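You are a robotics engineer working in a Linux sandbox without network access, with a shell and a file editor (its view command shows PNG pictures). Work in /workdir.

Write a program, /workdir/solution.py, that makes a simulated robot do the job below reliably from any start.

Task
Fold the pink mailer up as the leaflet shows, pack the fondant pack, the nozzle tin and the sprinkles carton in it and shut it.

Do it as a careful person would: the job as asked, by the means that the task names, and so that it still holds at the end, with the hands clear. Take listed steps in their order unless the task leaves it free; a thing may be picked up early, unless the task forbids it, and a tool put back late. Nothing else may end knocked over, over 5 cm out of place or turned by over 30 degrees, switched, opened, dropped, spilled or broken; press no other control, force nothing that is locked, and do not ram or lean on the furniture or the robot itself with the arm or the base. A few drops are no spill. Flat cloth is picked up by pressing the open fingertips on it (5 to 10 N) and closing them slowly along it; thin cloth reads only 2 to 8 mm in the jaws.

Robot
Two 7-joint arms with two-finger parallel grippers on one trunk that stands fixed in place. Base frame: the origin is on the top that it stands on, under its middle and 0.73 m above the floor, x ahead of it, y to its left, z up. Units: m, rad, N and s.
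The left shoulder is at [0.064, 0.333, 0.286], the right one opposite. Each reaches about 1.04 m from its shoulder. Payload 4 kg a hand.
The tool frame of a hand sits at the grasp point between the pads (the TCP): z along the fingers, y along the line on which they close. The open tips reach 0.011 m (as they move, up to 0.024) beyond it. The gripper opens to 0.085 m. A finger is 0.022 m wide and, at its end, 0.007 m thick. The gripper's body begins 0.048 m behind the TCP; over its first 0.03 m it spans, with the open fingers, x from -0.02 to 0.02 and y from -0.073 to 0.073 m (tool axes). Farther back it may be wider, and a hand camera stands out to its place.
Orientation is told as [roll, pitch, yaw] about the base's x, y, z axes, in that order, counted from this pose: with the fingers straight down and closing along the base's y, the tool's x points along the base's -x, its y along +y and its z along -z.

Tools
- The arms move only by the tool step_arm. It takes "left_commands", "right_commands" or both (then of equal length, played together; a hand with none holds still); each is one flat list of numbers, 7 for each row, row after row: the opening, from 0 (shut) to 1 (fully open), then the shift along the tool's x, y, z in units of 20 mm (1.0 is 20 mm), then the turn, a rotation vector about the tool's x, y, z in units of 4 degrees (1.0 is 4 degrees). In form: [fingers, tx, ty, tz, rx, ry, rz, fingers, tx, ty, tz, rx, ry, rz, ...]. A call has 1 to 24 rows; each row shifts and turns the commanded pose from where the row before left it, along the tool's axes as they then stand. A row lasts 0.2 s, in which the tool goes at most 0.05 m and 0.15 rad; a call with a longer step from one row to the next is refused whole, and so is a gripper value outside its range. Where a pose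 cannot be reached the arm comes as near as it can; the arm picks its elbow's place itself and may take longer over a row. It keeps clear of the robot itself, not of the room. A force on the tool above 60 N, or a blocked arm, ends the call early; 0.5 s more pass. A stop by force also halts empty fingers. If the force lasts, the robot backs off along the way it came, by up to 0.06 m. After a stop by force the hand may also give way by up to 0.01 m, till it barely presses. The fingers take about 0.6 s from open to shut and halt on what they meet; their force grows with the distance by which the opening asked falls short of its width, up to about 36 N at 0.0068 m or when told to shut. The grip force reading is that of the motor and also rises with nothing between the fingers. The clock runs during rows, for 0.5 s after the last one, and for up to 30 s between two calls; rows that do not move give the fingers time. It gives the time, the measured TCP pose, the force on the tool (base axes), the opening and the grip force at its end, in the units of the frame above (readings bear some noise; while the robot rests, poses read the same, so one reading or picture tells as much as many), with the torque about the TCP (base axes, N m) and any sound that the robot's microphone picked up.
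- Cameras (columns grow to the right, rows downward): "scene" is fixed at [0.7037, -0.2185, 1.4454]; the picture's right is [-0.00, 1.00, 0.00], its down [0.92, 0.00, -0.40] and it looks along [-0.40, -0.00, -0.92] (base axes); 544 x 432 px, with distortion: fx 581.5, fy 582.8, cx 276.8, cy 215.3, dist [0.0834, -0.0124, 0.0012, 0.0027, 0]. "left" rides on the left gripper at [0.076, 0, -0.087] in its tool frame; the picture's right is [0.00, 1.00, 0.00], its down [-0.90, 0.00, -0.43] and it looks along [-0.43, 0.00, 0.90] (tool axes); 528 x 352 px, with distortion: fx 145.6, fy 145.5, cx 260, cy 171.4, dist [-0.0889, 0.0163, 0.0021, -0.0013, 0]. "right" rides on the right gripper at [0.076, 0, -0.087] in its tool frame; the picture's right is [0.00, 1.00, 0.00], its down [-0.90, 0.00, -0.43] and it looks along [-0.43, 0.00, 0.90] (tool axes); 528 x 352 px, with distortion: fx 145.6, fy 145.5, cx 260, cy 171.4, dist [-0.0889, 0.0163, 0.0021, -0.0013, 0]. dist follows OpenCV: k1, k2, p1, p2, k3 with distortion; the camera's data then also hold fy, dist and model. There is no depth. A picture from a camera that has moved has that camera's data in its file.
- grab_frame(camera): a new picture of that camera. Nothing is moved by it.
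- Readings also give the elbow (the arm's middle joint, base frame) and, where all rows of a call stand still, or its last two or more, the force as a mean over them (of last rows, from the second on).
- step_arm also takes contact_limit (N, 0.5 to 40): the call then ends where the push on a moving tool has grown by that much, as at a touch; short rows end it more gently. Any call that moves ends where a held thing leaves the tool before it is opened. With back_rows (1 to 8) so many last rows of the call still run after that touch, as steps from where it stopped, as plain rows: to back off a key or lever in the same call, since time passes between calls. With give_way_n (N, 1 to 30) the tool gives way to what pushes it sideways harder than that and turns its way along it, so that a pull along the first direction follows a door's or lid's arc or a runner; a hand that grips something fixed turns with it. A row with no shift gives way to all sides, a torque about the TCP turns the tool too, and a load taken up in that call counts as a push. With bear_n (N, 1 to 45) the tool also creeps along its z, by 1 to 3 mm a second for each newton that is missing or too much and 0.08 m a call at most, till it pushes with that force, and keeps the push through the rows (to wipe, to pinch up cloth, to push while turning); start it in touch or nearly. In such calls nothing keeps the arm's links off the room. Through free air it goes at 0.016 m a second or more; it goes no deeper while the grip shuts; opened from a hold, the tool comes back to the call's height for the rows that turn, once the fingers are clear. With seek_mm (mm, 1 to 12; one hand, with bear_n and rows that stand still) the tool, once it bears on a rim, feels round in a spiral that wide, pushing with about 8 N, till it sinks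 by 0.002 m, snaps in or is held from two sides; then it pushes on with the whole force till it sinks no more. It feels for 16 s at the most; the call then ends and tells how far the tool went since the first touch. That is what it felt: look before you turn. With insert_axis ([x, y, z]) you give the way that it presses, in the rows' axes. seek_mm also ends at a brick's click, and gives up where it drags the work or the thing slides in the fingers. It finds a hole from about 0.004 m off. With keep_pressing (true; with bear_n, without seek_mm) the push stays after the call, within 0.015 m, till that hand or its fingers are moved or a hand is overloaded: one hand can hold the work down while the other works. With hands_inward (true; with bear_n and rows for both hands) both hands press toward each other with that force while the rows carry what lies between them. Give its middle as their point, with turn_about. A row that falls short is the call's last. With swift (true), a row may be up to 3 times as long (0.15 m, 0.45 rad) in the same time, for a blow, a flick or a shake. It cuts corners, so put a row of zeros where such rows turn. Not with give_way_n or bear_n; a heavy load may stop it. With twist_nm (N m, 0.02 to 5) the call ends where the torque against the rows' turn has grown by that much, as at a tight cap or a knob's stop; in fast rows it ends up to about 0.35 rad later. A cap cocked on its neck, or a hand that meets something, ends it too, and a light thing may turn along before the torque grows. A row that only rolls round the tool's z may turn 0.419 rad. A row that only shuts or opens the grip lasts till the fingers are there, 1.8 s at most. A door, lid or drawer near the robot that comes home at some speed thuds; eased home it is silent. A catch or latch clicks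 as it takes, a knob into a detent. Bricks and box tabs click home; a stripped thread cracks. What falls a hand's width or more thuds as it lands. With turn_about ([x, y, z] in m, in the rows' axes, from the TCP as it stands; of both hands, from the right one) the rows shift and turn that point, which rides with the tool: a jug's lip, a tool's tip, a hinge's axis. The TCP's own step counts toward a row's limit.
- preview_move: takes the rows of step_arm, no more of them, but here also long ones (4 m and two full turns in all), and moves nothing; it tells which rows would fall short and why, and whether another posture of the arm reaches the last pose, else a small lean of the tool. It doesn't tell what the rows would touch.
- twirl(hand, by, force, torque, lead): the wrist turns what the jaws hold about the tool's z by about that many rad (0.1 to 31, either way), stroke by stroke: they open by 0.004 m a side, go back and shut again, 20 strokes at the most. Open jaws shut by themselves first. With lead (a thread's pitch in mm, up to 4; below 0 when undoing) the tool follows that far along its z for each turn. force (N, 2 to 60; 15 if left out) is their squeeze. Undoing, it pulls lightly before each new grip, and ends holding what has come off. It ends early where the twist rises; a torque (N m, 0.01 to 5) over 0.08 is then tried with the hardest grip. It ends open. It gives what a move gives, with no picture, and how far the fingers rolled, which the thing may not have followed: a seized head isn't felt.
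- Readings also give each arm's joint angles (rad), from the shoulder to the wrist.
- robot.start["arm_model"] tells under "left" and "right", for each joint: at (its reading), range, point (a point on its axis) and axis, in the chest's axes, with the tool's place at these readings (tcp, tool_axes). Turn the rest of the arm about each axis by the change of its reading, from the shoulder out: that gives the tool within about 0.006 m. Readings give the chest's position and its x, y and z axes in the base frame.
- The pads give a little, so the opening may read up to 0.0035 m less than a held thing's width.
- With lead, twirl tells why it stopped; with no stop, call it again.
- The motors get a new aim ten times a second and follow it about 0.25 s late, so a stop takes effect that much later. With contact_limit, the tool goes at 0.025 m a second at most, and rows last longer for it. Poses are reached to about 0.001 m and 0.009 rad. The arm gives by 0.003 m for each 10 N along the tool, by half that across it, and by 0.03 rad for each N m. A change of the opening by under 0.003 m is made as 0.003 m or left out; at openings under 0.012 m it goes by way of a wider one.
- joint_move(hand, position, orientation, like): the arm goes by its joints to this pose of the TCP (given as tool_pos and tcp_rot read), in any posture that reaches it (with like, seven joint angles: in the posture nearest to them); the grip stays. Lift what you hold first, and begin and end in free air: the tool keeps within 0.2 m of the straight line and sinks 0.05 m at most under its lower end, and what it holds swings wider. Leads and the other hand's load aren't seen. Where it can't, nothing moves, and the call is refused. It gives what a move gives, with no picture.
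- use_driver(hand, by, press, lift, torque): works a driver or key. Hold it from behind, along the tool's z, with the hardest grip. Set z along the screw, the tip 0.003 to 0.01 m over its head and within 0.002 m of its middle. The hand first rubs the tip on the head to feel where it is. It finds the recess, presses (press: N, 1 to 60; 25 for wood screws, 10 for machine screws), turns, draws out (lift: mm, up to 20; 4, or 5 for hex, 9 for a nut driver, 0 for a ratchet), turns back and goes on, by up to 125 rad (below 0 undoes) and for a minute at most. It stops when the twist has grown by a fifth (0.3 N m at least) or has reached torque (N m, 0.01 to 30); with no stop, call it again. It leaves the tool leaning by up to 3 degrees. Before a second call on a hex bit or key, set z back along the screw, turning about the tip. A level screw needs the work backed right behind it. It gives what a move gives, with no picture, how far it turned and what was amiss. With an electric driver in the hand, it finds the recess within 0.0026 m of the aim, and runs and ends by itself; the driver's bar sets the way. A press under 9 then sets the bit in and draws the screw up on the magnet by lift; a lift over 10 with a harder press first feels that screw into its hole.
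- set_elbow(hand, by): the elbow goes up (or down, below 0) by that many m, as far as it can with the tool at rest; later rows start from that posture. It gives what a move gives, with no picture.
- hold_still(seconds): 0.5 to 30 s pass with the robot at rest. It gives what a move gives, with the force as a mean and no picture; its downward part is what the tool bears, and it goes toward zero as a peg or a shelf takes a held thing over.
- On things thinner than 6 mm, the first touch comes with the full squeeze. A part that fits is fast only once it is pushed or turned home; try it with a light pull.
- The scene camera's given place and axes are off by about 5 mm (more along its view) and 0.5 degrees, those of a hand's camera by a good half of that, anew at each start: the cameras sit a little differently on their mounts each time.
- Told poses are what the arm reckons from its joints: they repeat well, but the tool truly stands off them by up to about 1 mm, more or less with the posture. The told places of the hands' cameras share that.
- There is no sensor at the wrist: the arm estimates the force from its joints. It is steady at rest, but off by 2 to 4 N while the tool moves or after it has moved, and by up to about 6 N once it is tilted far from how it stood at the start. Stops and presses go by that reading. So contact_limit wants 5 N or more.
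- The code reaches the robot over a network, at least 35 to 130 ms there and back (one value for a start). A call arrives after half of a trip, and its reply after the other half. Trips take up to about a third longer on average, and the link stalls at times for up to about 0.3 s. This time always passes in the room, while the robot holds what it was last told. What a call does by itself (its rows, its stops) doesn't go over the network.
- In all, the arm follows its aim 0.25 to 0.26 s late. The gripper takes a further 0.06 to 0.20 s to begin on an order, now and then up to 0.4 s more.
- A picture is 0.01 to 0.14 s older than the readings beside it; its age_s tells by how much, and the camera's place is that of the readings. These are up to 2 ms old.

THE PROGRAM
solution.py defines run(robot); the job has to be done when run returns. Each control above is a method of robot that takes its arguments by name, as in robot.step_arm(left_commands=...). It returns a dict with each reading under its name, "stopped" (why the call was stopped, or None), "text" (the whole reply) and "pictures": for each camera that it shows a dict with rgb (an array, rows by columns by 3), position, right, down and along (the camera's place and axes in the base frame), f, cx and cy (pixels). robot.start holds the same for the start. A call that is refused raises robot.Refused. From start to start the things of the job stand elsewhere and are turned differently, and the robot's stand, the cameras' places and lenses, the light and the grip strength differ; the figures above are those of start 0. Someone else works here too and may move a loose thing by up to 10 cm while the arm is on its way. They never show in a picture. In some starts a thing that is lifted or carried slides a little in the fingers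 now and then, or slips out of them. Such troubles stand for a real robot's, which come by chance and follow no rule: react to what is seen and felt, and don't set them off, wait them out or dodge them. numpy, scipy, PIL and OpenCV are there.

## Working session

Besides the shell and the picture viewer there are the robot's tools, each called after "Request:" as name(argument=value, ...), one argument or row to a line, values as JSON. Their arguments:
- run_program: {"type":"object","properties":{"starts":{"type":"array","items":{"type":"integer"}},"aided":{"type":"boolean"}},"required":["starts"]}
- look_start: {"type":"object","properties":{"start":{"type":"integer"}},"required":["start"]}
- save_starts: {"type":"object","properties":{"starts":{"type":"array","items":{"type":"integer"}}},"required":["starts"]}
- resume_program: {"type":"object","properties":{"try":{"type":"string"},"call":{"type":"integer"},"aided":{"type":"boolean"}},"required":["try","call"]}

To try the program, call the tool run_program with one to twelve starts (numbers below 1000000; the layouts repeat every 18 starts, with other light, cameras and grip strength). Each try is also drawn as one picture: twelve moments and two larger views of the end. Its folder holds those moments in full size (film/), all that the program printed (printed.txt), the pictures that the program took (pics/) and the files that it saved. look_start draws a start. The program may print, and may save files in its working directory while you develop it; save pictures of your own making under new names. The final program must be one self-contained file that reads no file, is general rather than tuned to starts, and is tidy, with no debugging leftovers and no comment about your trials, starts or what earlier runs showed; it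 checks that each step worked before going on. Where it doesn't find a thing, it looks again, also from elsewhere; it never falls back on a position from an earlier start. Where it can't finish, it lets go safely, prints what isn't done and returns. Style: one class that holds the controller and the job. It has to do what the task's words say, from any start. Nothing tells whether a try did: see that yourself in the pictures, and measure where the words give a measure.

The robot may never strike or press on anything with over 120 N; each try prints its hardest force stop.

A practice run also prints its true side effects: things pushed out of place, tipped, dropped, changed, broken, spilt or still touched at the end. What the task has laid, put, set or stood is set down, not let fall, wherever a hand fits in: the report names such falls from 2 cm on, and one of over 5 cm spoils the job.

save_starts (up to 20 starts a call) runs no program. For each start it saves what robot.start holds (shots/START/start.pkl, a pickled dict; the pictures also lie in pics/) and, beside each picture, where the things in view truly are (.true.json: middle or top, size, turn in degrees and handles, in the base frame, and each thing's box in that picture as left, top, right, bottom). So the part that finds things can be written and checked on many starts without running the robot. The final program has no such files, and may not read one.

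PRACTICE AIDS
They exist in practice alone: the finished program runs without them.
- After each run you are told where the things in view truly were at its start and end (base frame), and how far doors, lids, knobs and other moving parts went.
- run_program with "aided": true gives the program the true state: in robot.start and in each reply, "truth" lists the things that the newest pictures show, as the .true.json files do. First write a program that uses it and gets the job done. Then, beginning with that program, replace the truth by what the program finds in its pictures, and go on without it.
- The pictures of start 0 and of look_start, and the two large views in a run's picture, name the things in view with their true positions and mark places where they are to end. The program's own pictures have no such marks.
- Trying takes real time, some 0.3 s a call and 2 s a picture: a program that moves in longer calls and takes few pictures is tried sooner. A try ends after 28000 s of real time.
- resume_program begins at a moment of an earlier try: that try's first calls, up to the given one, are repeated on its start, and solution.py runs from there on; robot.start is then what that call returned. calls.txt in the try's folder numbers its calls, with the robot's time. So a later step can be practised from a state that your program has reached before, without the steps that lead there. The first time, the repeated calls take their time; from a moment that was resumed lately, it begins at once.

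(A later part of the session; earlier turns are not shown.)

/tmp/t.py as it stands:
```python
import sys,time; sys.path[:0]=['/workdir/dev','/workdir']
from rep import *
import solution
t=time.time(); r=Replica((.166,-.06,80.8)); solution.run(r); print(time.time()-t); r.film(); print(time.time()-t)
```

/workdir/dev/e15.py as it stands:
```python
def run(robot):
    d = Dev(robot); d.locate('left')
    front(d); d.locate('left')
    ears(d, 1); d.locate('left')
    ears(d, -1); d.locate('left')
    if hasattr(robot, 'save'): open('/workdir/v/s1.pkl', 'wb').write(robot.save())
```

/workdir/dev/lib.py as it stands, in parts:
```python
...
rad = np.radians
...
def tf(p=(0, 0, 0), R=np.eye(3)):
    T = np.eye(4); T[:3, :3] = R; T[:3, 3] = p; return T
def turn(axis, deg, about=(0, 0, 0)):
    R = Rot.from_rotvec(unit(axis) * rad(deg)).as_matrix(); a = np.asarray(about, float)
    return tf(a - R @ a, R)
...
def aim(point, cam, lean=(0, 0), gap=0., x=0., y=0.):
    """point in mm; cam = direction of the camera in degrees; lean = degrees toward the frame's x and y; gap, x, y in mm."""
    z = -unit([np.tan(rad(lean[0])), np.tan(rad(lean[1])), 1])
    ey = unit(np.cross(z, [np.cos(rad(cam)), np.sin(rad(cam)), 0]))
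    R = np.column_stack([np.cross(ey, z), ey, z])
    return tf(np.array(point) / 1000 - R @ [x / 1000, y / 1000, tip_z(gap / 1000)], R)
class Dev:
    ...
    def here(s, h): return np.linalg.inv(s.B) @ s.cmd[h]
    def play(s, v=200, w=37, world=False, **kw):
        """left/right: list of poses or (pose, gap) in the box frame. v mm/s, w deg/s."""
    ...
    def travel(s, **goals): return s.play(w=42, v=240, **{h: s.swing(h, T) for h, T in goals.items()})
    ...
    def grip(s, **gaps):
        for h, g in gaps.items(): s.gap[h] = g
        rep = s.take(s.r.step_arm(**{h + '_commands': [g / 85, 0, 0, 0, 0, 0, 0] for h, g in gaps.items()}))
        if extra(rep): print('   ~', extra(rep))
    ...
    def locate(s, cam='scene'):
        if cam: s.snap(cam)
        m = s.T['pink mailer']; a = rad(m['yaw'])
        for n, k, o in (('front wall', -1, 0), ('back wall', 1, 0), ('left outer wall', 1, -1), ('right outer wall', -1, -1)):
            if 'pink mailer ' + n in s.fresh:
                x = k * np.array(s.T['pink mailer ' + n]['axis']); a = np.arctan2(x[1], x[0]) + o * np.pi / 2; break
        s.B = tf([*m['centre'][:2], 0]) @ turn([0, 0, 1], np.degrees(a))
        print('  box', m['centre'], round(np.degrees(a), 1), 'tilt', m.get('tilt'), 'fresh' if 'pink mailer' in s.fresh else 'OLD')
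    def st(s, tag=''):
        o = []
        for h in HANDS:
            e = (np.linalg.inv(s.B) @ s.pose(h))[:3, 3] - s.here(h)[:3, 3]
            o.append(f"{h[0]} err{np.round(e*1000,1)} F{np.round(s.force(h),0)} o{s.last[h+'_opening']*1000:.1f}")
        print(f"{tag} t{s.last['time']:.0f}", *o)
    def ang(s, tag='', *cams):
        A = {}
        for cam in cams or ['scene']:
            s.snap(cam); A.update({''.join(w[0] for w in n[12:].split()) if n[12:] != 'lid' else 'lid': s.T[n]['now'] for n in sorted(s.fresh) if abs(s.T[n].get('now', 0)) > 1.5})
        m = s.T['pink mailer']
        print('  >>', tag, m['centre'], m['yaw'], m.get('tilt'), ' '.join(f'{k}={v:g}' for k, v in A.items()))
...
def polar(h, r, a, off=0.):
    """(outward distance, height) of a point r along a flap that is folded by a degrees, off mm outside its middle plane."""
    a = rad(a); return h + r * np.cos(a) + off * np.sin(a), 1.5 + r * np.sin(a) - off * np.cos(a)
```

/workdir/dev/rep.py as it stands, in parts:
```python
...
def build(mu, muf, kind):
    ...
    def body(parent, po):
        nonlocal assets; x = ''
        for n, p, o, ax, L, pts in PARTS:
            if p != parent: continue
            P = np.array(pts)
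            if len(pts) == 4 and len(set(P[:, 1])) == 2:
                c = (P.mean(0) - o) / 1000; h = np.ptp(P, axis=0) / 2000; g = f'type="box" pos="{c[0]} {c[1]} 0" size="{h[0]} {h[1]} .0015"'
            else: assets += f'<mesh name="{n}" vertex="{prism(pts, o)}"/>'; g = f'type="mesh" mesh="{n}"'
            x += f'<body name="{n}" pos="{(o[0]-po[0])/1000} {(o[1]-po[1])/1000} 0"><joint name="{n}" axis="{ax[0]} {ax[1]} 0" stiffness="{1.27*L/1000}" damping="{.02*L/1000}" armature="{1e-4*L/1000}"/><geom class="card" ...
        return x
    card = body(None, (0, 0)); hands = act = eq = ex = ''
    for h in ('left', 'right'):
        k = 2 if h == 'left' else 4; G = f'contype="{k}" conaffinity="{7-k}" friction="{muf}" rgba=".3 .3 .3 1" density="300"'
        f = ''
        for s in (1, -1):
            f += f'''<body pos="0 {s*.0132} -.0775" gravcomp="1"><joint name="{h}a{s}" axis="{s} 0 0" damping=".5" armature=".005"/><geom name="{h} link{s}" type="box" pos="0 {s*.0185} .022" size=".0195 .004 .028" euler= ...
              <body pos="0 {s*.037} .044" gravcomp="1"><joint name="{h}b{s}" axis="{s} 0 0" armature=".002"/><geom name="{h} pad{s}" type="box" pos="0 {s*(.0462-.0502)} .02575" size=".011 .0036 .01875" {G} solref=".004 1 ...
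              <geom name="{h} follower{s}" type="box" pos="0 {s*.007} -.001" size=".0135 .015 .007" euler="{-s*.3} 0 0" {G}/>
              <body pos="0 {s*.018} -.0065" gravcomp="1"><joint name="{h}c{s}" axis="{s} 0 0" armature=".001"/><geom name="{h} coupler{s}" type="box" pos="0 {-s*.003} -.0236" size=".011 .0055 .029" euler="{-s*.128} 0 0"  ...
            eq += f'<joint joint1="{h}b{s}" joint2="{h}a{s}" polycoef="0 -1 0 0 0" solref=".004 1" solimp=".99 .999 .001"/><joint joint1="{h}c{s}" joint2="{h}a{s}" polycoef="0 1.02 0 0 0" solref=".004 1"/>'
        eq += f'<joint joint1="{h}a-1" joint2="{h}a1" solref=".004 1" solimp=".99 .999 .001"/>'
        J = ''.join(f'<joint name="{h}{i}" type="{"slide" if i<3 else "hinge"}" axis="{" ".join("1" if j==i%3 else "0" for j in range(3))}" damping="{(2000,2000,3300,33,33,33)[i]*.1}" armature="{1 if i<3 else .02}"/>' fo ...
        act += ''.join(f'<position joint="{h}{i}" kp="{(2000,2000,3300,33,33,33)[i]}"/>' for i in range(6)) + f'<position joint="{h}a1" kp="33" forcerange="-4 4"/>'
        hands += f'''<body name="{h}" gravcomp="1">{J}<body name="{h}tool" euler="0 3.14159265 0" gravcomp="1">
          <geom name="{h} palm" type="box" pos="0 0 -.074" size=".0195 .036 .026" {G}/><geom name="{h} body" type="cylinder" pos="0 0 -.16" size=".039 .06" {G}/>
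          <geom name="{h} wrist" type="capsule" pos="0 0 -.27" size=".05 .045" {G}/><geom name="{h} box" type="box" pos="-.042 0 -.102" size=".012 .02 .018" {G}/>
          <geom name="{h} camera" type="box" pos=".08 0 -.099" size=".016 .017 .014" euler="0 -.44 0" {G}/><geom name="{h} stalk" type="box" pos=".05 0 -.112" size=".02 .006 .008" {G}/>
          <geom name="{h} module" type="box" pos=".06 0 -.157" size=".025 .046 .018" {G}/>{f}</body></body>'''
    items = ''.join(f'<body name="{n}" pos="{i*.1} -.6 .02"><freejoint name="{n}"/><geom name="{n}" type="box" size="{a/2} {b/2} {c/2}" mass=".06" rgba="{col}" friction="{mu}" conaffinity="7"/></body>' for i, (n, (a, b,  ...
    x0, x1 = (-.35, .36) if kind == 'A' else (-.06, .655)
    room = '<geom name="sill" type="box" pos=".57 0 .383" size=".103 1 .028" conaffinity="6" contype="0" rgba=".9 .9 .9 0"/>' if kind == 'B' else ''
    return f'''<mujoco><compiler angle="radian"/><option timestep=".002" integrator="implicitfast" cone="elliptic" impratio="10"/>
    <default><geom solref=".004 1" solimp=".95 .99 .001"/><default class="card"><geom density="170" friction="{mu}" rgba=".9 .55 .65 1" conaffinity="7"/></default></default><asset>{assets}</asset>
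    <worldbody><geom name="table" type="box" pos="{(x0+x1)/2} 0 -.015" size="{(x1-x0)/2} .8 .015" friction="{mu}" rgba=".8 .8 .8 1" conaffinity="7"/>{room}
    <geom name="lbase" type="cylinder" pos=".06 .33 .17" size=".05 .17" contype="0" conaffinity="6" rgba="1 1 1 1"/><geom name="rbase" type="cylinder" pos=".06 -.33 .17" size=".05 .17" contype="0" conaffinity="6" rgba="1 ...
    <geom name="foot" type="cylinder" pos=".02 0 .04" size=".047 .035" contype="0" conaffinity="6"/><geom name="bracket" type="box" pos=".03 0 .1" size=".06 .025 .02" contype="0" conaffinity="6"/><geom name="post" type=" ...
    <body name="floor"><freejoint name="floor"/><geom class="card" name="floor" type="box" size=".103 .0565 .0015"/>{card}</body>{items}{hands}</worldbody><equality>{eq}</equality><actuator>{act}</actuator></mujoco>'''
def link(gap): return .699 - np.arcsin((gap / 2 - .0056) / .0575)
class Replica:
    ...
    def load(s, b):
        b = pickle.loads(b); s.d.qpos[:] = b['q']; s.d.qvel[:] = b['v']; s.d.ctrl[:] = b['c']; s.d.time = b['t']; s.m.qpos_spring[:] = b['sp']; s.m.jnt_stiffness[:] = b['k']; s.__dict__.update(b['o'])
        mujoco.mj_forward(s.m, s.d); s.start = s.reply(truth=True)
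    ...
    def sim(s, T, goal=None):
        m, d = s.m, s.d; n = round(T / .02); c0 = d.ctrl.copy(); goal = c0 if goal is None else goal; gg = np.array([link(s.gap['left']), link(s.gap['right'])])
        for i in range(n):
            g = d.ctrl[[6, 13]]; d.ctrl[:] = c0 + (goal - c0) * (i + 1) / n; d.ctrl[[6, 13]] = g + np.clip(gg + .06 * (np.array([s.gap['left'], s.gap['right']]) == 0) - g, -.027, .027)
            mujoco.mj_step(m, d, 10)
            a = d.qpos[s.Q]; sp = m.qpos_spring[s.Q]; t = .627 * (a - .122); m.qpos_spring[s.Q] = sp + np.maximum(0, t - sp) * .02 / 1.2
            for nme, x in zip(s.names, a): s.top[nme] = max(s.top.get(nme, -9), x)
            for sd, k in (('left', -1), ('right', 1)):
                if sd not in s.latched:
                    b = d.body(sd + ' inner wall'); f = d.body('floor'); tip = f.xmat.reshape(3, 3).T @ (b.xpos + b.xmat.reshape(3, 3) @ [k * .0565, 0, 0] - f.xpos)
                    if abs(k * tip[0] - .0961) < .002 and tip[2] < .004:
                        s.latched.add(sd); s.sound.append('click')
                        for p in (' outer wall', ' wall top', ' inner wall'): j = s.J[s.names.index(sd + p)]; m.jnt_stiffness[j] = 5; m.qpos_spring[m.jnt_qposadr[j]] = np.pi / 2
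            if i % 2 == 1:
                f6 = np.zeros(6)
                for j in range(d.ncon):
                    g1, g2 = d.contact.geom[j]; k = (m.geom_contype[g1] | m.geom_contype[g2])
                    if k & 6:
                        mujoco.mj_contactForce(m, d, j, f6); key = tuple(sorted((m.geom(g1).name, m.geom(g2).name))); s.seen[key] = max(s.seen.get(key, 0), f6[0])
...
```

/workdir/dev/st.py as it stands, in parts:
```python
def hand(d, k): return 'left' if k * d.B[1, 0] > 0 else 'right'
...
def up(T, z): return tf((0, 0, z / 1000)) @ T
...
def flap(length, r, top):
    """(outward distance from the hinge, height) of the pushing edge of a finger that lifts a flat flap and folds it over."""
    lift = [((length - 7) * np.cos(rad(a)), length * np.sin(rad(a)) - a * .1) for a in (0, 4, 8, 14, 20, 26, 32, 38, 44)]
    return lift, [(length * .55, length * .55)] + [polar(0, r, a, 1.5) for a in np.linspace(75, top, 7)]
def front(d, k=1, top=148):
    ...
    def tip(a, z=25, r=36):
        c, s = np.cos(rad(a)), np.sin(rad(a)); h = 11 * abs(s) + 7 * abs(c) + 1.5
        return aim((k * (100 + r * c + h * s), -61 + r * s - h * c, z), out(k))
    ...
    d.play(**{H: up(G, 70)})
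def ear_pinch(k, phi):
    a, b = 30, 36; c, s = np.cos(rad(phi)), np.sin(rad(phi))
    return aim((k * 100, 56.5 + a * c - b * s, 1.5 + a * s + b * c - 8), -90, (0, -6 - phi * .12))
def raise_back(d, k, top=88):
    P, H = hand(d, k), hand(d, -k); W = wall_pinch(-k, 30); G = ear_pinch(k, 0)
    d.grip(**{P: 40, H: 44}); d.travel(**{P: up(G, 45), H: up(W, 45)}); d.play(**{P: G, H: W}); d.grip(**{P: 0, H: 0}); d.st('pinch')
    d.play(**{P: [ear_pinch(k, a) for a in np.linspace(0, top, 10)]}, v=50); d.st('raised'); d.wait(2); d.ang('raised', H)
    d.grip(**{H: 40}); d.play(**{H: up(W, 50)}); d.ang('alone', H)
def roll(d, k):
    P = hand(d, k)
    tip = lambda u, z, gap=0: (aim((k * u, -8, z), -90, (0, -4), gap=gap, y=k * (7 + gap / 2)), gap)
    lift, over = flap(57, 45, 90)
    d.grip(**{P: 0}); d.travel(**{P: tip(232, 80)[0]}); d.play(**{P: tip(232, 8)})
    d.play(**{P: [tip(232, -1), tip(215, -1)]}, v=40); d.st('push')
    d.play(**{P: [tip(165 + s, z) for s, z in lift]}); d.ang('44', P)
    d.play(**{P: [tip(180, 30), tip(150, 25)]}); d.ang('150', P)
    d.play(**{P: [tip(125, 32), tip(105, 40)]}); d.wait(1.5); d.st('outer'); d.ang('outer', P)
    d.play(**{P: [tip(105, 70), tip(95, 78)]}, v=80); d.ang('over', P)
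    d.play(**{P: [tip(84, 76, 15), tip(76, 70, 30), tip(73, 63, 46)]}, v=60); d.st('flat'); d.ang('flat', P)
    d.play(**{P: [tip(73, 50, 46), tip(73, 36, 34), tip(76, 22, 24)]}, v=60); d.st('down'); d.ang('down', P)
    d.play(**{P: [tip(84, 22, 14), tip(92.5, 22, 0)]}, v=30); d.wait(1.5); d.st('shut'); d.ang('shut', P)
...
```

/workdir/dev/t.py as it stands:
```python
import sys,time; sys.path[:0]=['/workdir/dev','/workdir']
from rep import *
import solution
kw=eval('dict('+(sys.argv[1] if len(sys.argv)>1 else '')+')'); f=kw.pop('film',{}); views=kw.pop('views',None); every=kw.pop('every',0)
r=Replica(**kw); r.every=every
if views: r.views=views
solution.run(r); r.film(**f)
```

Request:
run_program(
  starts=[8],
  aided=true,
)

```text
start 8: the program ran to its end; ended at 183 s after 119 calls; force stops 0; side effects: kit box front is still touched; kit box left back ear is still touched; picture: runs/020_start8/film.png
truly, at the start (base frame, m): pink mailer middle [0.166, -0.06, 0.002], turned 81.0 degrees; fondant pack middle [0.187, -0.383, 0.012], turned 0.0 degrees; pink mailer inside top [0.162, -0.059, 0.003], turned 81.0 degrees; nozzle tin middle [0.157, 0.322, 0.011], turned 93.0 degrees; sprinkles carton middle [0.091, 0.226, 0.013], turned 119.0 degrees; pink mailer right front ear middle [0.269, 0.049, 0.002], turned to -0.0 degrees (shut 90.0, open 0.0); pink mailer left front ear middle [0.228, -0.197, 0.002], turned to -0.0 degrees (shut 90.0, open 0.0); pink mailer right inner wall middle [0.198, 0.134, 0.002], turned to 0.0 degrees (shut 90.0, open 0.0); pink mailer right wall top middle [0.193, 0.103, 0.002], turned to 0.0 degrees (shut 90.0, open 0.0); pink mailer front wall middle [0.25, -0.074, 0.002], turned to 0.0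 degrees (shut 90.0, open 0.0); pink mailer right outer wall middle [0.188, 0.071, 0.002], turned to -0.0 degrees (shut 90.0, open 0.0); pink mailer left outer wall middle [0.144, -0.191, 0.002], turned to -0.0 degrees (shut 90.0, open 0.0); pink mailer left wall top middle [0.139, -0.222, 0.002], turned to 0.0 degrees (shut 90.0, open 0.0); pink mailer left inner wall middle [0.134, -0.254, 0.002], turned to 0.0 degrees (shut 90.0, open 0.0); pink mailer right back ear middle [0.103, 0.077, 0.002], turned to 0.0 degrees (shut 90.0, open 0.0)
truly, at the end (base frame, m): pink mailer middle [0.342, 0.0, 0.017], turned 92.0 degrees; fondant pack middle [0.187, -0.383, 0.012], turned 0.0 degrees; pink mailer inside top [0.338, 0.0, 0.018], turned 92.0 degrees; nozzle tin middle [0.157, 0.322, 0.011], turned 93.0 degrees; sprinkles carton middle [0.091, 0.226, 0.013], turned 119.0 degrees; pink mailer left back ear middle [0.27, -0.102, 0.032], turned to 90.3 degrees (shut 90.0, open 0.0); pink mailer front wall middle [0.387, 0.002, 0.06], turned to 92.3 degrees (shut 90.0, open 0.0); pink mailer left outer wall middle [0.346, -0.132, 0.019], turned to 4.0 degrees (shut 90.0, open 0.0); pink mailer left front ear middle [0.367, -0.101, 0.051], turned to 85.7 degrees (shut 90.0, open 0.0); pink mailer right front ear middle [0.361, 0.103, 0.052], turned to 85.4 degrees (shut 90.0, open 0.0); pink mailer left wall top middle [0.346, -0.164, 0.021], turned to -0.0 degrees (shut 90.0, open 0.0); pink mailer left lid wing middle [0.181, -0.118, 0.029], turned to 0.2 degrees (shut 90.0, open 0.0); pink mailer back wall middle [0.26, -0.002, 0.009], turned to 29.9 degrees (shut 90.0, open 0.0); pink mailer left inner wall middle [0.347, -0.196, 0.023], turned to -0.0 degrees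 (shut 90.0, open 0.0); pink mailer right outer wall middle [0.338, 0.133, 0.018], turned to -0.0 degrees (shut 90.0, open 0.0); pink mailer right back ear middle [0.264, 0.099, 0.033], turned to 86.7 degrees (shut 90.0, open 0.0)
truly, parts that move: pink mailer right front ear turns from 90 (shut) to 0 (open) degrees: -0 at the start, -5.1 to 150.1 on the way, 85.4 at the end; pink mailer left front ear turns from 90 (shut) to 0 (open) degrees: -0 at the start, -5.1 to 150.3 on the way, 85.7 at the end; pink mailer right inner wall turns from 90 (shut) to 0 (open) degrees: 0 at the start, 0 to 0 on the way, -0 at the end; pink mailer right wall top turns from 90 (shut) to 0 (open) degrees: 0 at the start, 0 to 0.2 on the way, 0.2 at the end; pink mailer front wall turns from 90 (shut) to 0 (open) degrees: 0 at the start, 0 to 137.2 on the way, 92.3 at the end; pink mailer right outer wall turns from 90 (shut) to 0 (open) degrees: -0 at the start, -0 to 0.7 on the way, -0 at the end; pink mailer left outer wall turns from 90 (shut) to 0 (open) degrees: -0 at the start, -0 to 4.1 on the way, 4 at the end; pink mailer left wall top turns from 90 (shut) to 0 (open) degrees: 0 at the start, 0 to 0 on the way, -0 at the end
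87, -0.008, 0.002] 84.0 0 fw=78.2
  box [0.287, -0.008, 0.002] 84.2 tilt 0 fresh
pinch t72 l err[-0.8  0.7 -0.5] F[-2. -1.  1.] o2.7 r err[ 0.   0.2 -0.2] F[0. 0. 0.] o67.3
  box [0.304, 0.0, 0.002] 90.0 tilt 0 fresh
  >> ear top [0.304, 0.0, 0.002] 90.0 0 fw=71.7 rfe=149.8
  >> ear rest [0.304, 0.0, 0.002] 90.0 0 fw=71.3 rfe=85.6
push t100 l err[7.  0.7 2.6] F[14. -4. 10.] o0.0 r err[ 0.6 -0.5 10. ] F[-4.  2. 25.] o70.7
  >> 44 [0.304, 0.0, 0.002] 90.0 0 fw=71.3 rbe=36.6 rfe=85.6
  >> back ear top [0.304, -0.002, 0.002] 90.0 0 fw=71.3 rbe=151.5 rfe=85.6
  >> rest [0.304, -0.002, 0.002] 90.0 0 fw=71.3 rbe=86.9 rfe=85.6
   ~ ['stopped in row 3 (right hand): the held thing left the tool; the commanded pose is now the measured one']
  box [0.304, -0.002, 0.002] 90.6 tilt 0 fresh
  >> ear top [0.304, -0.002, 0.002] 90.0 0 fw=71.4 lfe=149.9 rbe=86.9 rfe=85.5
  >> ear rest [0.304, -0.002, 0.002] 90.0 0 fw=71.1 lfe=85.7 rbe=86.9 rfe=85.5
push t139 l err[-1.8  0.1  9.3] F[ 2.  2. 25.] o70.7 r err[-7.  -0.3  2.5] F[-15.  -3.   9.] o0.0
  >> 44 [0.303, -0.002, 0.002] 90.0 0 lbe=37.8 lfe=85.7 rbe=86.9 rfe=85.5
  >> back ear top [0.303, -0.001, 0.002] 90.0 0 fw=71.1 lbe=150.5 lfe=85.7 rbe=86.9 rfe=85.5
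  >> rest [0.303, -0.001, 0.002] 90.0 0 fw=71.1 lbe=86.1 lfe=85.7 rbe=86.9 rfe=85.5
   ~ ['stopped in row 3 (left hand): the held thing left the tool; the commanded pose is now the measured one']
  box [0.303, -0.001, 0.002] 90.0 tilt 0 fresh
pinch t158 l err[-0.5  3.   0.4] F[-2.  2.  2.] o3.1 r err[ 0.2 -1.3  0. ] F[ 0. -3. -1.] o3.1
raised t160 l err[  6.4 -12.4   1.2] F[  7. -15.   1.] o5.1 r err[-6.2 13.5  7.2] F[-11.  22.  22.] o5.1
  >> raised [0.322, -0.001, 0.002] 97.0 0 bw=16.7 fw=92.4 lbe=90.5 lfe=85.6 rbe=86.8 rfe=85.5
  >> alone [0.341, 0.0, 0.017] 92.0 16 bw=30.1 fw=92.3 lbe=90.3 lfe=85.7 low=4.1 rbe=86.7 rfe=85.5
 t171 l err[ 0.9 -1.5 -0.2] F[ 0. -3.  1.] o40.5 r err[-0.3  2.9  6.4] F[-4.  7. 16.] o3.1
  >> hold [0.342, 0.0, 0.017] 92.0 16 bw=30 fw=92.3 lbe=90.3 lfe=85.7 low=4.1 rbe=86.7 rfe=85.5
 t177 l err[ 1.1 -1.6  0. ] F[ 1. -3.  1.] o40.5 r err[-0.3  2.6  6.4] F[-4.  7. 16.] o3.1
  >> hold [0.342, 0.0, 0.017] 92.0 16 bw=30 fw=92.3 lbe=90.3 lfe=85.7 low=4 rbe=86.7 rfe=85.4
 t183 l err[ 1.1 -1.7  0. ] F[ 1. -3.  1.] o40.8 r err[-0.2  2.4  6.3] F[-4.  7. 16.] o3.1
  >> hold [0.342, 0.0, 0.017] 92.0 16 bw=29.9 fw=92.3 lbe=90.3 lfe=85.7 low=4 rbe=86.7 rfe=85.4
  >> end [0.342, 0.0, 0.017] 92.0 16 bw=29.9 fw=92.3 lbe=90.3 lfe=85.7 low=4 rbe=86.7 rfe=85.4
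```

```bash
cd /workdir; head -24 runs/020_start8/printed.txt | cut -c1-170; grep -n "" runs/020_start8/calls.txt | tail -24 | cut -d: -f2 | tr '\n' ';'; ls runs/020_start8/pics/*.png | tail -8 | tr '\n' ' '
```

```text
  box [0.166, -0.06, 0.002] 80.8 tilt 0 fresh
press t15 l err[0.7 0.6 4.7] F[ 2.  1. 10.] o0.0 r err[-0.9  0.1  1.4] F[-2.  0.  1.] o85.3
dragged t18 l err[-2.2  1.   5. ] F[-2.  3. 11.] o0.0 r err[-0.9  0.1  1.5] F[-2.  0.  1.] o85.3
  box [0.255, -0.028, 0.002] 82.5 tilt 0 fresh
press t28 l err[ 1.  -0.   4.8] F[ 1. -0. 12.] o0.0 r err[-0.9  0.1  1.5] F[-2.  0.  1.] o85.3
dragged t29 l err[-1.8  1.3  5. ] F[-5.  3. 10.] o0.0 r err[-0.9  0.1  1.5] F[-2.  0.  1.] o85.3
  box [0.281, -0.014, 0.002] 83.1 tilt 0 fresh
press t39 l err[ 0.5 -0.2  4.8] F[ 1.  1. 11.] o0.0 r err[-0.9  0.1  1.4] F[-2.  0.  1.] o85.3
dragged t40 l err[-1.9  0.8  5. ] F[-3.  1. 10.] o0.0 r err[-0.9  0.1  1.5] F[-2.  0.  1.] o85.3
  box [0.291, -0.009, 0.002] 83.7 tilt 0 fresh
push t53 l err[ 1.  -5.5  1.5] F[-2. -9. -2.] o0.0 r err[-0.1 -0.5  9.2] F[-4.  2. 24.] o70.4
  >> 44 [0.289, -0.007, 0.005] 84.0 3 bw=3 fw=32.7
top t62 l err[ 1.2 -4.1  3.6] F[-2. -5.  6.] o0.0 r err[0.9 0.6 8.7] F[-1.  4. 21.] o70.0
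  >> top [0.287, -0.008, 0.002] 84.0 0 fw=137.2 lfe=-5.1 rfe=-5.1
   ~ ['stopped in row 7 (right hand): the held thing left the tool; the commanded pose is now the measured one']
  >> rest [0.287, -0.008, 0.002] 84.0 0 fw=78.2
  box [0.287, -0.008, 0.002] 84.2 tilt 0 fresh
pinch t72 l err[-0.8  0.7 -0.5] F[-2. -1.  1.] o2.7 r err[ 0.   0.2 -0.2] F[0. 0. 0.] o67.3
  box [0.304, 0.0, 0.002] 90.0 tilt 0 fresh
  >> ear top [0.304, 0.0, 0.002] 90.0 0 fw=71.7 rfe=149.8
  >> ear rest [0.304, 0.0, 0.002] 90.0 0 fw=71.3 rfe=85.6
push t100 l err[7.  0.7 2.6] F[14. -4. 10.] o0.0 r err[ 0.6 -0.5 10. ] F[-4.  2. 25.] o70.7
  >> 44 [0.304, 0.0, 0.002] 90.0 0 fw=71.3 rbe=36.6 rfe=85.6
  >> back ear top [0.304, -0.002, 0.002] 90.0 0 fw=71.3 rbe=151.5 rfe=85.6
96 147.3 s hold_still;97 147.4 s grab_frame;98 149.8 s step_arm;99 149.9 s grab_frame;100 151.0 s step_arm;101 152.0 s step_arm;102 152.2 s grab_frame;103 153.4 s step_arm;104 155.4 s step_arm;105 156.4 s step_arm;106 157.9 s step_arm;107 160.5 s step_arm;108 163.1 s hold_still;109 163.3 s grab_frame;110 164.5 s step_arm;111 165.6 s step_arm;112 165.7 s grab_frame;113 171.4 s hold_still;114 171.5 s grab_frame;115 177.2 s hold_still;116 177.3 s grab_frame;117 182.9 s hold_still;118 183.1 s grab_frame;119 183.2 s grab_frame;runs/020_start8/pics/122_right.png runs/020_start8/pics/126_right.png runs/020_start8/pics/134_left.png runs/020_start8/pics/137_left.png runs/020_start8/pics/140_left.png runs/020_start8/pics/142_left.png runs/020_start8/pics/145_left.png runs/020_start8/pics/146_scene.png 
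```

View /workdir/runs/020_start8/film.png

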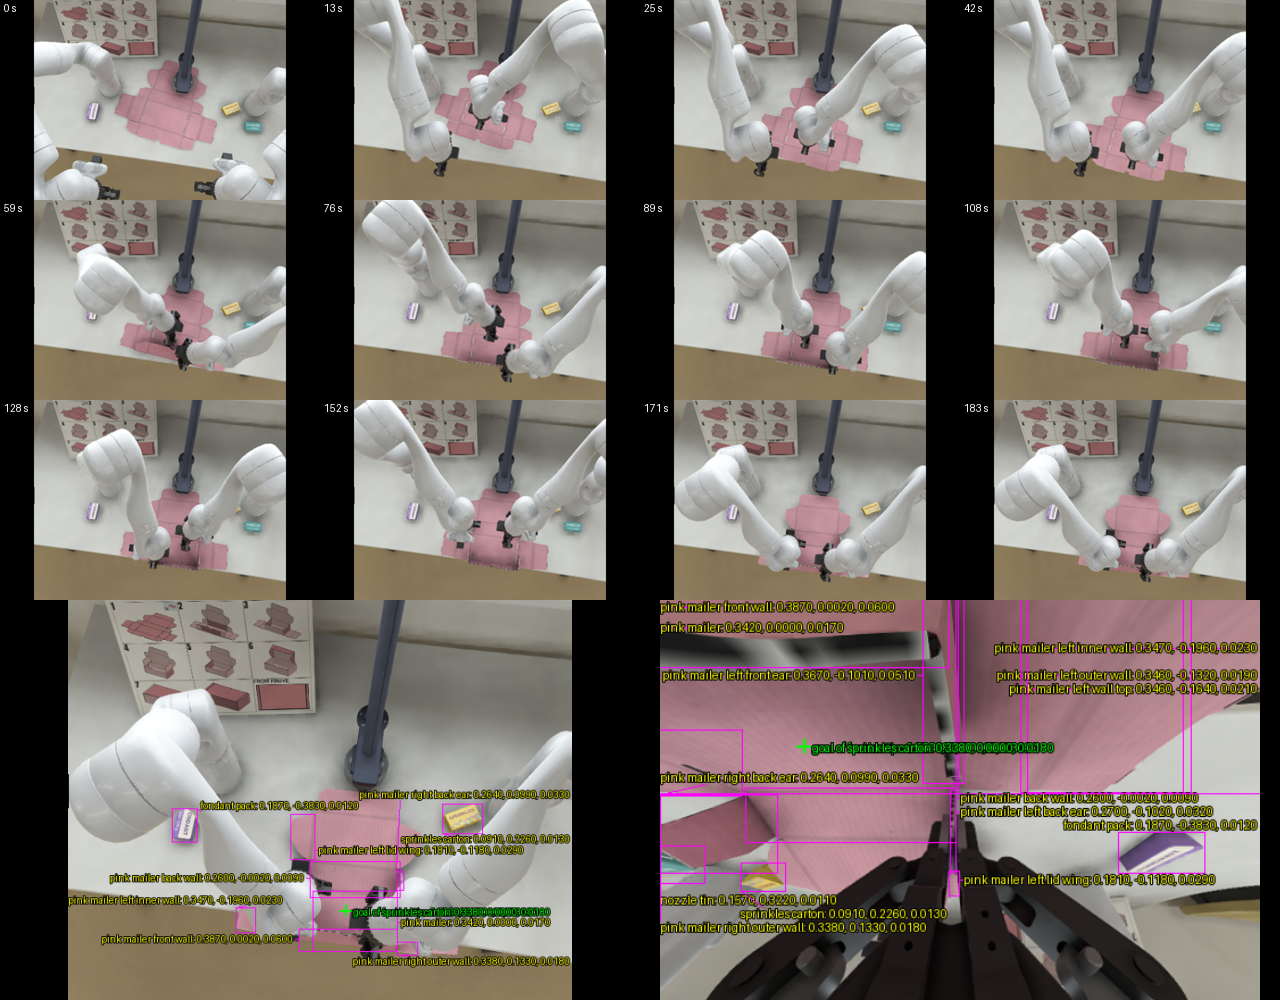

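```bash
cd /workdir; sed -i 's/cone="elliptic" impratio="10"/cone="elliptic" impratio="10" noslip_iterations="4"/; s/gg + .06 \*/gg + .1 */' dev/rep.py
python3 - <<'E'
s=open('dev/st.py').read()
a=s.index('def ear_pinch'); b=s.index('def roll')
s=s[:a]+'''def raise_back(d, k, top=88):
    def grasp(k, a0, a):
        c, s = np.cos(rad(a0)), np.sin(rad(a0))
        return turn([1, 0, 0], a - a0, (0, .0565, .0015)) @ aim((k * 100, 56.5 + 27 * c - 26 * s, 1.5 + 27 * s + 26 * c - 7), -90, (0, -3))
    back = lambda T, z: T @ tf((0, 0, -z / 1000))
    A = np.linspace(0, top, 4); P, Q = hand(d, k), hand(d, -k)
    d.grip(**{P: 34, Q: 34}); d.travel(**{P: up(grasp(k, 0, 0), 60), Q: up(grasp(-k, A[1], A[1]), 60)})
    for i in range(3):
        G = grasp(k, A[i], A[i]); d.play(**{P: [up(G, 50), G]}); d.grip(**{P: 0})
        if i: d.grip(**{Q: 34}); d.play(**{Q: back(d.here(Q), 60)})
        d.play(**{P: [up(grasp(k, A[i], a), -1) for a in np.linspace(A[i], A[i + 1], 5)[1:]]}, w=25); d.st('stroke'); d.ang('stroke', Q)
        k, P, Q = -k, Q, P
'''+s[b:]
s=s.replace("tip = lambda u, z, gap=0: (aim((k * u, -8, z)","tip = lambda u, z, gap=0: (aim((k * u, np.interp(u, (130, 190), (-8, 5)), z)")
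open('dev/st.py','w').write(s)
E
cat dev/lib.py dev/st.py dev/e15.py > solution.py; python3 dev/t.py "pose=(.305,0,90),views=None" | tail -3
cat > dev/e16.py <<'E'
def run(robot):
    if hasattr(robot, 'load'): robot.load(open('/workdir/v/s1.pkl', 'rb').read())
    d = Dev(robot); d.locate('right')
    raise_back(d, -1); roll(d, 1); d.ang('end', 'scene')
E
cat dev/lib.py dev/st.py dev/e16.py > solution.py; python3 dev/t.py "pose=(.295,0,90),views=[(-90,15,.5)],film=dict(cols=7,most=21)"
```

```text
  >> rest [0.3011, 0.0004, 0.0015] 90.3 0.0 fw=82.6 lbe=88.2 lfe=86 rbe=88.2 rfe=86
      contacts: back wall/L pad-1 2 
  box [0.3012, 0.0003, 0.0015] 90.3 tilt 0.0 fresh
      contacts:  
  box [0.3012, 0.0003, 0.0015] 90.3 tilt 0.0 fresh
stroke t85 l err[ 0.  -0.   0.1] F[-0. -0. -0.] o34.0 r err[-0.  -0.   0.1] F[-0. -0.  0.] o0.9
      contacts: L back ear/R pad1 40, L back ear/R pad-1 27, L back ear/R follower-1 24 ['right wrist x 0.41']
  >> stroke [0.3055, 0.0006, 0.0038] 90.3 2.5 bw=24 fw=82.5 lbe=90.3 lfe=86 lid=-3 rbe=88.1 rfe=85.9
stroke t92 l err[-0.  -0.   0.3] F[-0. -0.  1.] o0.8 r err[-0.  0.  0.] F[-0.  0. -0.] o34.0
      contacts: L back ear/R pad1 35, L back ear/R pad-1 39, L back ear/R follower-1 30, L back ear/R follower1 30, L pad-1/R back ear 68, L pad1/R back ear 76, L follower1/R back ear 29, L follower-1/R back ear 27 ['left wrist x 0.41', 'left wrist x 0.43', 'right wrist x 0.41', 'right wrist x 0.42', 'right wrist x 0.44']
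  >> stroke [0.3224, 0.0006, 0.0029] 90.3 2.1 bw=32 fw=82.5 lbe=88.2 lfe=86 lid=-2.9 rbe=89.8 rfe=85.9
stroke t99 l err[ 0.  -0.   0.1] F[-0.  0. -0.] o34.0 r err[0.1 0.3 2.6] F[0. 1. 9.] o2.2
      contacts: L pad1/R back ear 37, L pad-1/R back ear 21, L follower-1/R back ear 29, L back ear/R pad1 67, L back ear/R pad-1 72, L back ear/R follower1 29, L back ear/R follower-1 34 ['left wrist x 0.43', 'left wrist x 0.44', 'left wrist x 0.46', 'right wrist x 0.40', 'right wrist x 0.42', 'right wrist x 0.44']
  >> stroke [0.3428, 0.0007, 0.0015] 90.4 0.1 bw=28.3 fw=82.6 lbe=90 lfe=86 lid=-3 rbe=88.2 rfe=86
push t105 l err[ 3.7 -0.2  1.5] F[ 7. -0.  5.] o0.0 r err[-2.2  0.5  2. ] F[-4.  1.  7.] o2.3
      contacts: L back ear/R pad1 20, L back ear/R pad-1 19, L back ear/R follower1 18, L back ear/R follower-1 17, L pad-1/R inner wall 8 ['left wrist x 0.41', 'left wrist x 0.44', 'left wrist x 0.46']
  >> 44 [0.3439, -0.0009, 0.0015] 90.5 0.0 bw=26.3 fw=82.6 lbe=89.9 lfe=86 lid=-3.1 rbe=88.2 rfe=86 riw=-25.9 row=42.9 rwt=-24.1
      contacts: L back ear/R pad1 14, L back ear/R follower1 19, L back ear/R pad-1 11, L back ear/R follower-1 19, L pad-1/R inner wall 5, L follower1/R inner wall 3 
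  >> 150 [0.3486, -0.0044, 0.0116] 87.8 5.6 bw=26.2 fw=82.6 lbe=96.2 lfe=86 low=5.7 lid=-3 rbe=88.2 rfe=86 riw=-66 row=61.9 rwt=-65.5
outer t110 l err[ 4.1 -0.9  0.6] F[ 8. -2.  2.] o0.0 r err[-3.5  0.9  1.6] F[-7.  2.  5.] o2.3
      contacts: L back ear/R pad1 12, L back ear/R follower1 12, L back ear/R pad-1 11, L back ear/R follower-1 11, L follower1/R inner wall 8, L pad-1/R inner wall 4 
  >> outer [0.3513, -0.009, 0.0172] 85.9 8.8 bw=26.4 fw=76 lbe=100.2 lfe=86 low=8.9 lid=-3 rbe=98 rfe=116.5 riw=-88 row=97.1 rwt=-83.2
      contacts: L back ear/R pad1 17, L back ear/R follower1 26, L back ear/R pad-1 28, L back ear/R follower-1 20, L follower1/R inner wall 5, L pad-1/R inner wall 8, L follower-1/R inner wall 6, L pad-1/R outer wall 3 
  >> over [0.3593, -0.0123, 0.0133] 82.5 6.6 bw=25.8 fw=82.4 lbe=100.5 lfe=86 low=6.6 lid=-3.1 rbe=88.2 rfe=88.6 riw=-14.4 row=83.2 rwt=-17.1
flat t113 l err[3.5 1.  0.9] F[7. 2. 3.] o44.9 r err[-3.8 -1.   1.1] F[-8. -2.  3.] o3.8
      contacts: L back ear/R pad1 16, L back ear/R follower1 30, L back ear/R pad-1 33, L pad-1/R outer wall 2, L follower-1/R inner wall 4, L pad1/R outer wall 11, L pad1/R wall top 3, L pad1/R inner wall 4, L link-1/R inner wall 3, L pad1/R back ear 1, L follower1/R inner wall 2, L back ear/R follower-1 1 
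  >> flat [0.3604, -0.0169, 0.007] 81.6 3.1 bw=25.3 fw=68.6 lbe=98.2 lfe=86 low=3.2 lid=-3.1 rbe=110.9 rfe=128.5 riw=-18.8 row=106 rwt=-24
down t114 l err[ 2.1  2.7 12.8] F[ 4.  5. 42.] o26.8 r err[-3.4 -0.2  1. ] F[-7. -0.  3.] o4.3
      contacts: L pad1/R back ear 2, L back ear/R pad1 10, L back ear/R follower1 31, L back ear/R pad-1 33, L back ear/R follower-1 1, L pad1/R outer wall 23, L pad1/R inner wall 4, L follower1/R inner wall 21, L link-1/R inner wall 18 
  >> down [0.3595, -0.0168, 0.0015] 81.8 0.2 bw=25.1 fw=60 lbe=95.4 lfe=86 lid=-3.1 rbe=129.7 rfe=139.3 riw=-16.1 row=118.7 rwt=-66.5
shut t117 l err[-1.8  3.1 10.8] F[-4.  6. 35.] o25.5 r err[-3.  -0.2  1.3] F[-6. -0.  4.] o4.1
      contacts: L pad1/R back ear 2, L back ear/R pad1 13, L back ear/R follower1 29, L back ear/R pad-1 34, L pad1/R outer wall 14, L pad1/R inner wall 5, L follower1/R inner wall 43, L link-1/R inner wall 36 
  >> shut [0.3591, -0.0161, 0.0014] 82.0 0.1 bw=25 fw=58.6 lbe=95.3 lfe=86 lid=-3.1 rbe=130.9 rfe=140.8 row=119.9 rwt=-83.8
      contacts:  
  >> end [0.3591, -0.0161, 0.0014] 82.0 0.1 bw=25 fw=58.6 lbe=95.3 lfe=86 lid=-3.1 rbe=130.9 rfe=140.8 row=119.9 rwt=-83.8
```

```bash
cd /workdir; python3 - <<'E'
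s=open('dev/rep.py').read()
s=s.replace('noslip_iterations="4"/>','noslip_iterations="4"><flag multiccd="enable"/></option>')
s=s.replace('density="170"','density="1700"').replace('<body name="{n}" pos="{(o[0]-po[0])/1000}','<body gravcomp=".9" name="{n}" pos="{(o[0]-po[0])/1000}').replace('<body name="floor">','<body name="floor" gravcomp=".9">')
s=s.replace('damping="{.02*L/1000}"','damping="{(.25 if n in ("back wall", "lid") else .04)*L/1000}"')
s=s.replace('pos="0 {s*.007} -.001" size=".0135 .015 .007"','pos="0 {s*.0095} -.002" size=".0135 .0125 .007"')
s=s.replace('''size=".011 .0036 .01875" {G} solref''','''size=".011 .0036 .01875" {G} condim="4" solref''').replace('friction="{muf}"','friction="{muf} .004"')
open('dev/rep.py','w').write(s)
E
cat dev/lib.py dev/st.py dev/e15.py > solution.py; python3 dev/t.py "pose=(.305,0,90),views=None" | tail -3
cat dev/lib.py dev/st.py dev/e16.py > solution.py; python3 dev/t.py "pose=(.295,0,90),views=[(-90,15,.5)],film=dict(cols=7,most=21)" | cut -c1-220 | head -20
```

```text
  >> rest [0.3039, 0.0001, 0.0015] 90.1 0.0 fw=80.6 lbe=88.5 lfe=85.7 rbe=88.5 rfe=85.7
      contacts: back wall/L pad-1 1 
  box [0.3039, 0.0001, 0.0015] 90.1 tilt 0.0 fresh
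      contacts:  
  box [0.3039, 0.0001, 0.0015] 90.1 tilt 0.0 fresh
stroke t85 l err[0.  0.  0.1] F[-0. -0. -0.] o34.0 r err[-0.1  0.3  1. ] F[-0.  1.  3.] o2.8
      contacts: L back ear/R pad1 9, L back ear/R pad-1 9 ['right wrist x 0.41']
  >> stroke [0.3038, -0.0, 0.0015] 90.1 0.0 bw=29.2 fw=80.6 lbe=89.9 lfe=85.7 lid=-2.9 rbe=88.5 rfe=85.7
stroke t92 l err[0.1 0.1 0.6] F[0. 0. 2.] o2.7 r err[-0.  0.  0.] F[-0.  0. -0.] o34.0
      contacts: L back ear/R pad1 21, L back ear/R pad-1 11, L pad1/R back ear 18, L pad-1/R back ear 19 ['left wrist x 0.41', 'left wrist x 0.43', 'right wrist x 0.41', 'right wrist x 0.43', 'right wrist x 0.44']
  >> stroke [0.3048, 0.0002, 0.0015] 90.2 0.0 bw=58.3 fw=80.6 lbe=88.5 lfe=85.7 lid=-1.7 rbe=90 rfe=85.7
stroke t99 l err[0.  0.  0.1] F[-0.  0. -0.] o34.0 r err[-0.1  0.   1.6] F[-0.  0.  5.] o2.8
      contacts: L pad1/R back ear 17, L pad-1/R back ear 19, L back ear/R pad1 15, L back ear/R pad-1 11 ['left wrist x 0.43', 'left wrist x 0.45', 'left wrist x 0.46', 'right wrist x 0.40', 'right wrist x 0.41', 'right 
  >> stroke [0.3048, 0.0001, 0.0015] 90.2 0.0 bw=87.5 fw=80.6 lbe=89.9 lfe=85.7 rbe=88.6 rfe=85.7
push t105 l err[ 3.7 -0.2  1.5] F[ 7. -0.  5.] o0.0 r err[-2.2  0.2  1.6] F[-4.  0.  5.] o2.7
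      contacts: L back ear/R pad1 12, L back ear/R pad-1 24, L pad-1/R inner wall 9 ['left wrist x 0.42', 'left wrist x 0.44', 'left wrist x 0.46']
  >> 44 [0.3047, -0.0019, 0.0015] 90.0 0.0 bw=87.6 fw=80.6 lbe=90.3 lfe=85.7 rbe=88.5 rfe=85.7 riw=-25.9 row=42.8 rwt=-24
      contacts: L back ear/R pad1 17, L back ear/R pad-1 21, L pad-1/R inner wall 5 
  >> 150 [0.3081, -0.0038, 0.0018] 88.1 0.2 bw=87.6 fw=80.4 lbe=92.3 lfe=85.7 rbe=89.3 rfe=88.4 riw=-65.9 row=83.3 rwt=-59.3
outer t110 l err[ 4.4 -1.  -0. ] F[ 9. -2. -0.] o0.0 r err[-4.   1.   1.6] F[-8.  2.  5.] o2.7
      contacts: L back ear/R pad1 48, L back ear/R pad-1 33, L pad-1/R inner wall 11 
  >> outer [0.3137, -0.0102, 0.0022] 84.3 0.4 bw=87.7 fw=80.3 lbe=96.1 lfe=85.7 rbe=91.7 rfe=90.6 riw=-82.4 row=90.1 rwt=-74.8
      contacts: L back ear/R pad1 20, L back ear/R pad-1 26, L pad-1/R inner wall 17, L box/tuck flap 1 
```

```bash
cd /workdir; python3 - <<'E'
s=open('dev/st.py').read()
s=s.replace("z), -90, (0, -4), gap=gap, y=k * (7 + gap / 2)), gap)","z), -90, (-k * np.interp(u, (150, 200), (0, 6)), -4), gap=gap, y=k * (7 + gap / 2)), gap)")
open('dev/st.py','w').write(s)
E
cat dev/lib.py dev/st.py dev/e16.py > solution.py; python3 dev/t.py "pose=(.295,0,90),views=[(-90,15,.4)],film=dict(cols=4,most=8)" | cut -c1-220 | tail -n +12
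```

```text
push t105 l err[ 3.6 -0.2  1.3] F[ 7. -0.  4.] o0.0 r err[-2.4  0.2  1.6] F[-5.  0.  5.] o2.7
      contacts: L back ear/R pad1 19, L back ear/R pad-1 23, L pad-1/R inner wall 9 ['left wrist x 0.42', 'left wrist x 0.44', 'left wrist x 0.46']
  >> 44 [0.3046, -0.0038, 0.0015] 89.9 0.0 bw=87.7 fw=80.6 lbe=90.5 lfe=85.7 rbe=88.6 rfe=85.7 riw=25.7 rwt=13.6
      contacts: L back ear/R pad1 52, L back ear/R pad-1 27, L pad-1/R inner wall 60, L pad1/R inner wall 23 ['left over 60 N']
  >> 150 [0.3045, -0.0223, 0.0016] 87.5 0.1 bw=88.3 fw=80.6 lbe=94 lfe=85.7 rbe=88.6 rfe=85.7 riw=51.5
outer t110 l err[ 0.7 -0.1  0.6] F[ 1. -0.  2.] o0.0 r err[-0.3  0.5  1.3] F[-1.  1.  4.] o2.6
      contacts: L back ear/R pad1 49, L back ear/R pad-1 26, L pad1/R inner wall 24, L pad-1/R inner wall 76 
  >> outer [0.3122, -0.0051, 0.0015] 85.6 0.0 bw=88 fw=80.7 lbe=94.5 lfe=85.7 rbe=88.6 rfe=87.2 riw=74.1 row=19.6 rwt=73
      contacts: L back ear/R pad1 14, L back ear/R pad-1 24, L pad-1/R inner wall 2 
  >> over [0.3126, -0.0048, 0.0015] 85.5 0.0 bw=87.9 fw=80.6 lbe=94.6 lfe=85.7 rbe=88.6 rfe=85.7 riw=39 row=7.7 rwt=34.9
flat t113 l err[-0.  -0.   0.1] F[-0. -0.  0.] o46.0 r err[0.2 0.2 1.4] F[0. 0. 4.] o2.7
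      contacts: L back ear/R pad1 11, L back ear/R pad-1 24 
  >> flat [0.3126, -0.0045, 0.0015] 85.5 0.0 bw=87.9 fw=80.6 lbe=94.5 lfe=85.7 rbe=88.5 rfe=85.7 riw=39 row=7.5 rwt=34.9
down t114 l err[0.  0.  0.1] F[0. 0. 0.] o24.0 r err[0.3 0.1 1.4] F[1. 0. 5.] o2.8
      contacts: L back ear/R pad1 15, L back ear/R pad-1 25 
  >> down [0.3124, -0.0043, 0.0015] 85.7 0.0 bw=87.9 fw=80.6 lbe=94.4 lfe=85.7 rbe=88.6 rfe=85.7 riw=39 row=7.6 rwt=34.9
shut t117 l err[0.1 0.1 0.2] F[0. 0. 0.] o2.7 r err[0.1 0.  1.3] F[0. 0. 4.] o2.8
      contacts: L back ear/R pad1 15, L back ear/R pad-1 32, L pad1/R back ear 16, L pad-1/R back ear 21 
  >> shut [0.3124, -0.0044, 0.0015] 85.8 0.0 bw=87.9 fw=80.6 lbe=94.2 lfe=85.7 rbe=85.7 rfe=85.7 riw=39 row=7.6 rwt=34.9
      contacts:  
  >> end [0.3124, -0.0044, 0.0015] 85.8 0.0 bw=87.9 fw=80.6 lbe=94.2 lfe=85.7 rbe=85.7 rfe=85.7 riw=39 row=7.6 rwt=34.9
```

```bash
cd /workdir; python3 - <<'E'
s=open('dev/st.py').read()
s=s.replace("return lift, [(length * .55, length * .55)] + [polar(0, r, a, 1.5) for a in np.linspace(75, top, 7)]","return lift, [(length * .45, length * .75)] + [polar(0, r, a, 1.5) for a in np.linspace(80, top, 7)]")
s=s.replace("d.play(**{P: [tip(180, 30), tip(150, 25)]}); d.ang('150', P)","d.play(**{P: [tip(188, 48), tip(165, 58), tip(143, 44)]}); d.ang('150', P)")
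s=s.replace("[tip(125, 32), tip(105, 40)]","[tip(125, 46), tip(105, 45)]")
open('dev/st.py','w').write(s)
E
cat dev/lib.py dev/st.py dev/e16.py > solution.py; python3 dev/t.py "pose=(.295,0,90),views=[(-90,15,.4)],film=dict(cols=4,most=8)" | cut -c1-220 | tail -n +14
```

```text
  >> 44 [0.3046, -0.0038, 0.0015] 89.9 0.0 bw=87.7 fw=80.6 lbe=90.5 lfe=85.7 rbe=88.6 rfe=85.7 riw=25.7 rwt=13.6
      contacts: L back ear/R pad1 18, L back ear/R pad-1 19, L pad-1/R inner wall 10 
  >> 150 [0.3074, -0.0027, 0.0015] 88.4 0.0 bw=87.7 fw=80.6 lbe=91.8 lfe=85.7 rbe=88.5 rfe=85.7 riw=53.4 row=12.5 rwt=56.5
outer t111 l err[ 0.6 -0.   0.5] F[ 1. -0.  1.] o0.0 r err[-0.1  0.3  1.5] F[-0.  1.  5.] o2.7
      contacts: L back ear/R pad1 14, L back ear/R pad-1 25, L pad-1/R inner wall 9 
  >> outer [0.3092, -0.0028, 0.0015] 87.4 0.0 bw=87.7 fw=80.8 lbe=92.7 lfe=85.7 rbe=89.4 rfe=89.4 riw=67.3 row=23.8 rwt=74.3
      contacts: L back ear/R pad1 13, L back ear/R pad-1 24, L pad-1/R inner wall 2 
  >> over [0.3094, -0.0027, 0.0015] 87.4 0.0 bw=87.6 fw=80.6 lbe=92.7 lfe=85.7 rbe=88.6 rfe=85.7 riw=35 row=9.9 rwt=38.4
flat t113 l err[-0.  -0.   0.1] F[-0. -0.  0.] o46.0 r err[0.2 0.2 1.5] F[0. 0. 5.] o2.8
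      contacts: L back ear/R pad1 13, L back ear/R pad-1 18 
  >> flat [0.3094, -0.0026, 0.0015] 87.3 0.0 bw=87.6 fw=80.6 lbe=92.7 lfe=85.7 rbe=88.6 rfe=85.7 riw=35 row=10 rwt=38.4
down t114 l err[0.  0.  0.1] F[0. 0. 0.] o24.0 r err[0.2 0.2 1.5] F[0. 0. 5.] o2.8
      contacts: L back ear/R pad1 9, L back ear/R pad-1 9 
  >> down [0.3094, -0.0025, 0.0015] 87.4 0.0 bw=87.6 fw=80.6 lbe=92.7 lfe=85.7 rbe=88.6 rfe=85.7 riw=35 row=10 rwt=38.4
shut t117 l err[0.2 0.1 0.2] F[0. 0. 1.] o2.7 r err[0.  0.1 1.5] F[0. 0. 5.] o2.8
      contacts: L back ear/R pad1 11, L back ear/R pad-1 17, L pad-1/R back ear 20, L pad1/R back ear 37 
  >> shut [0.3094, -0.0026, 0.0015] 87.4 0.0 bw=87.7 fw=80.6 lbe=92.6 lfe=85.7 rbe=87.4 rfe=85.7 riw=35 row=10 rwt=38.4
      contacts:  
  >> end [0.3094, -0.0026, 0.0015] 87.4 0.0 bw=87.7 fw=80.6 lbe=92.6 lfe=85.7 rbe=87.4 rfe=85.7 riw=35 row=10 rwt=38.4
```

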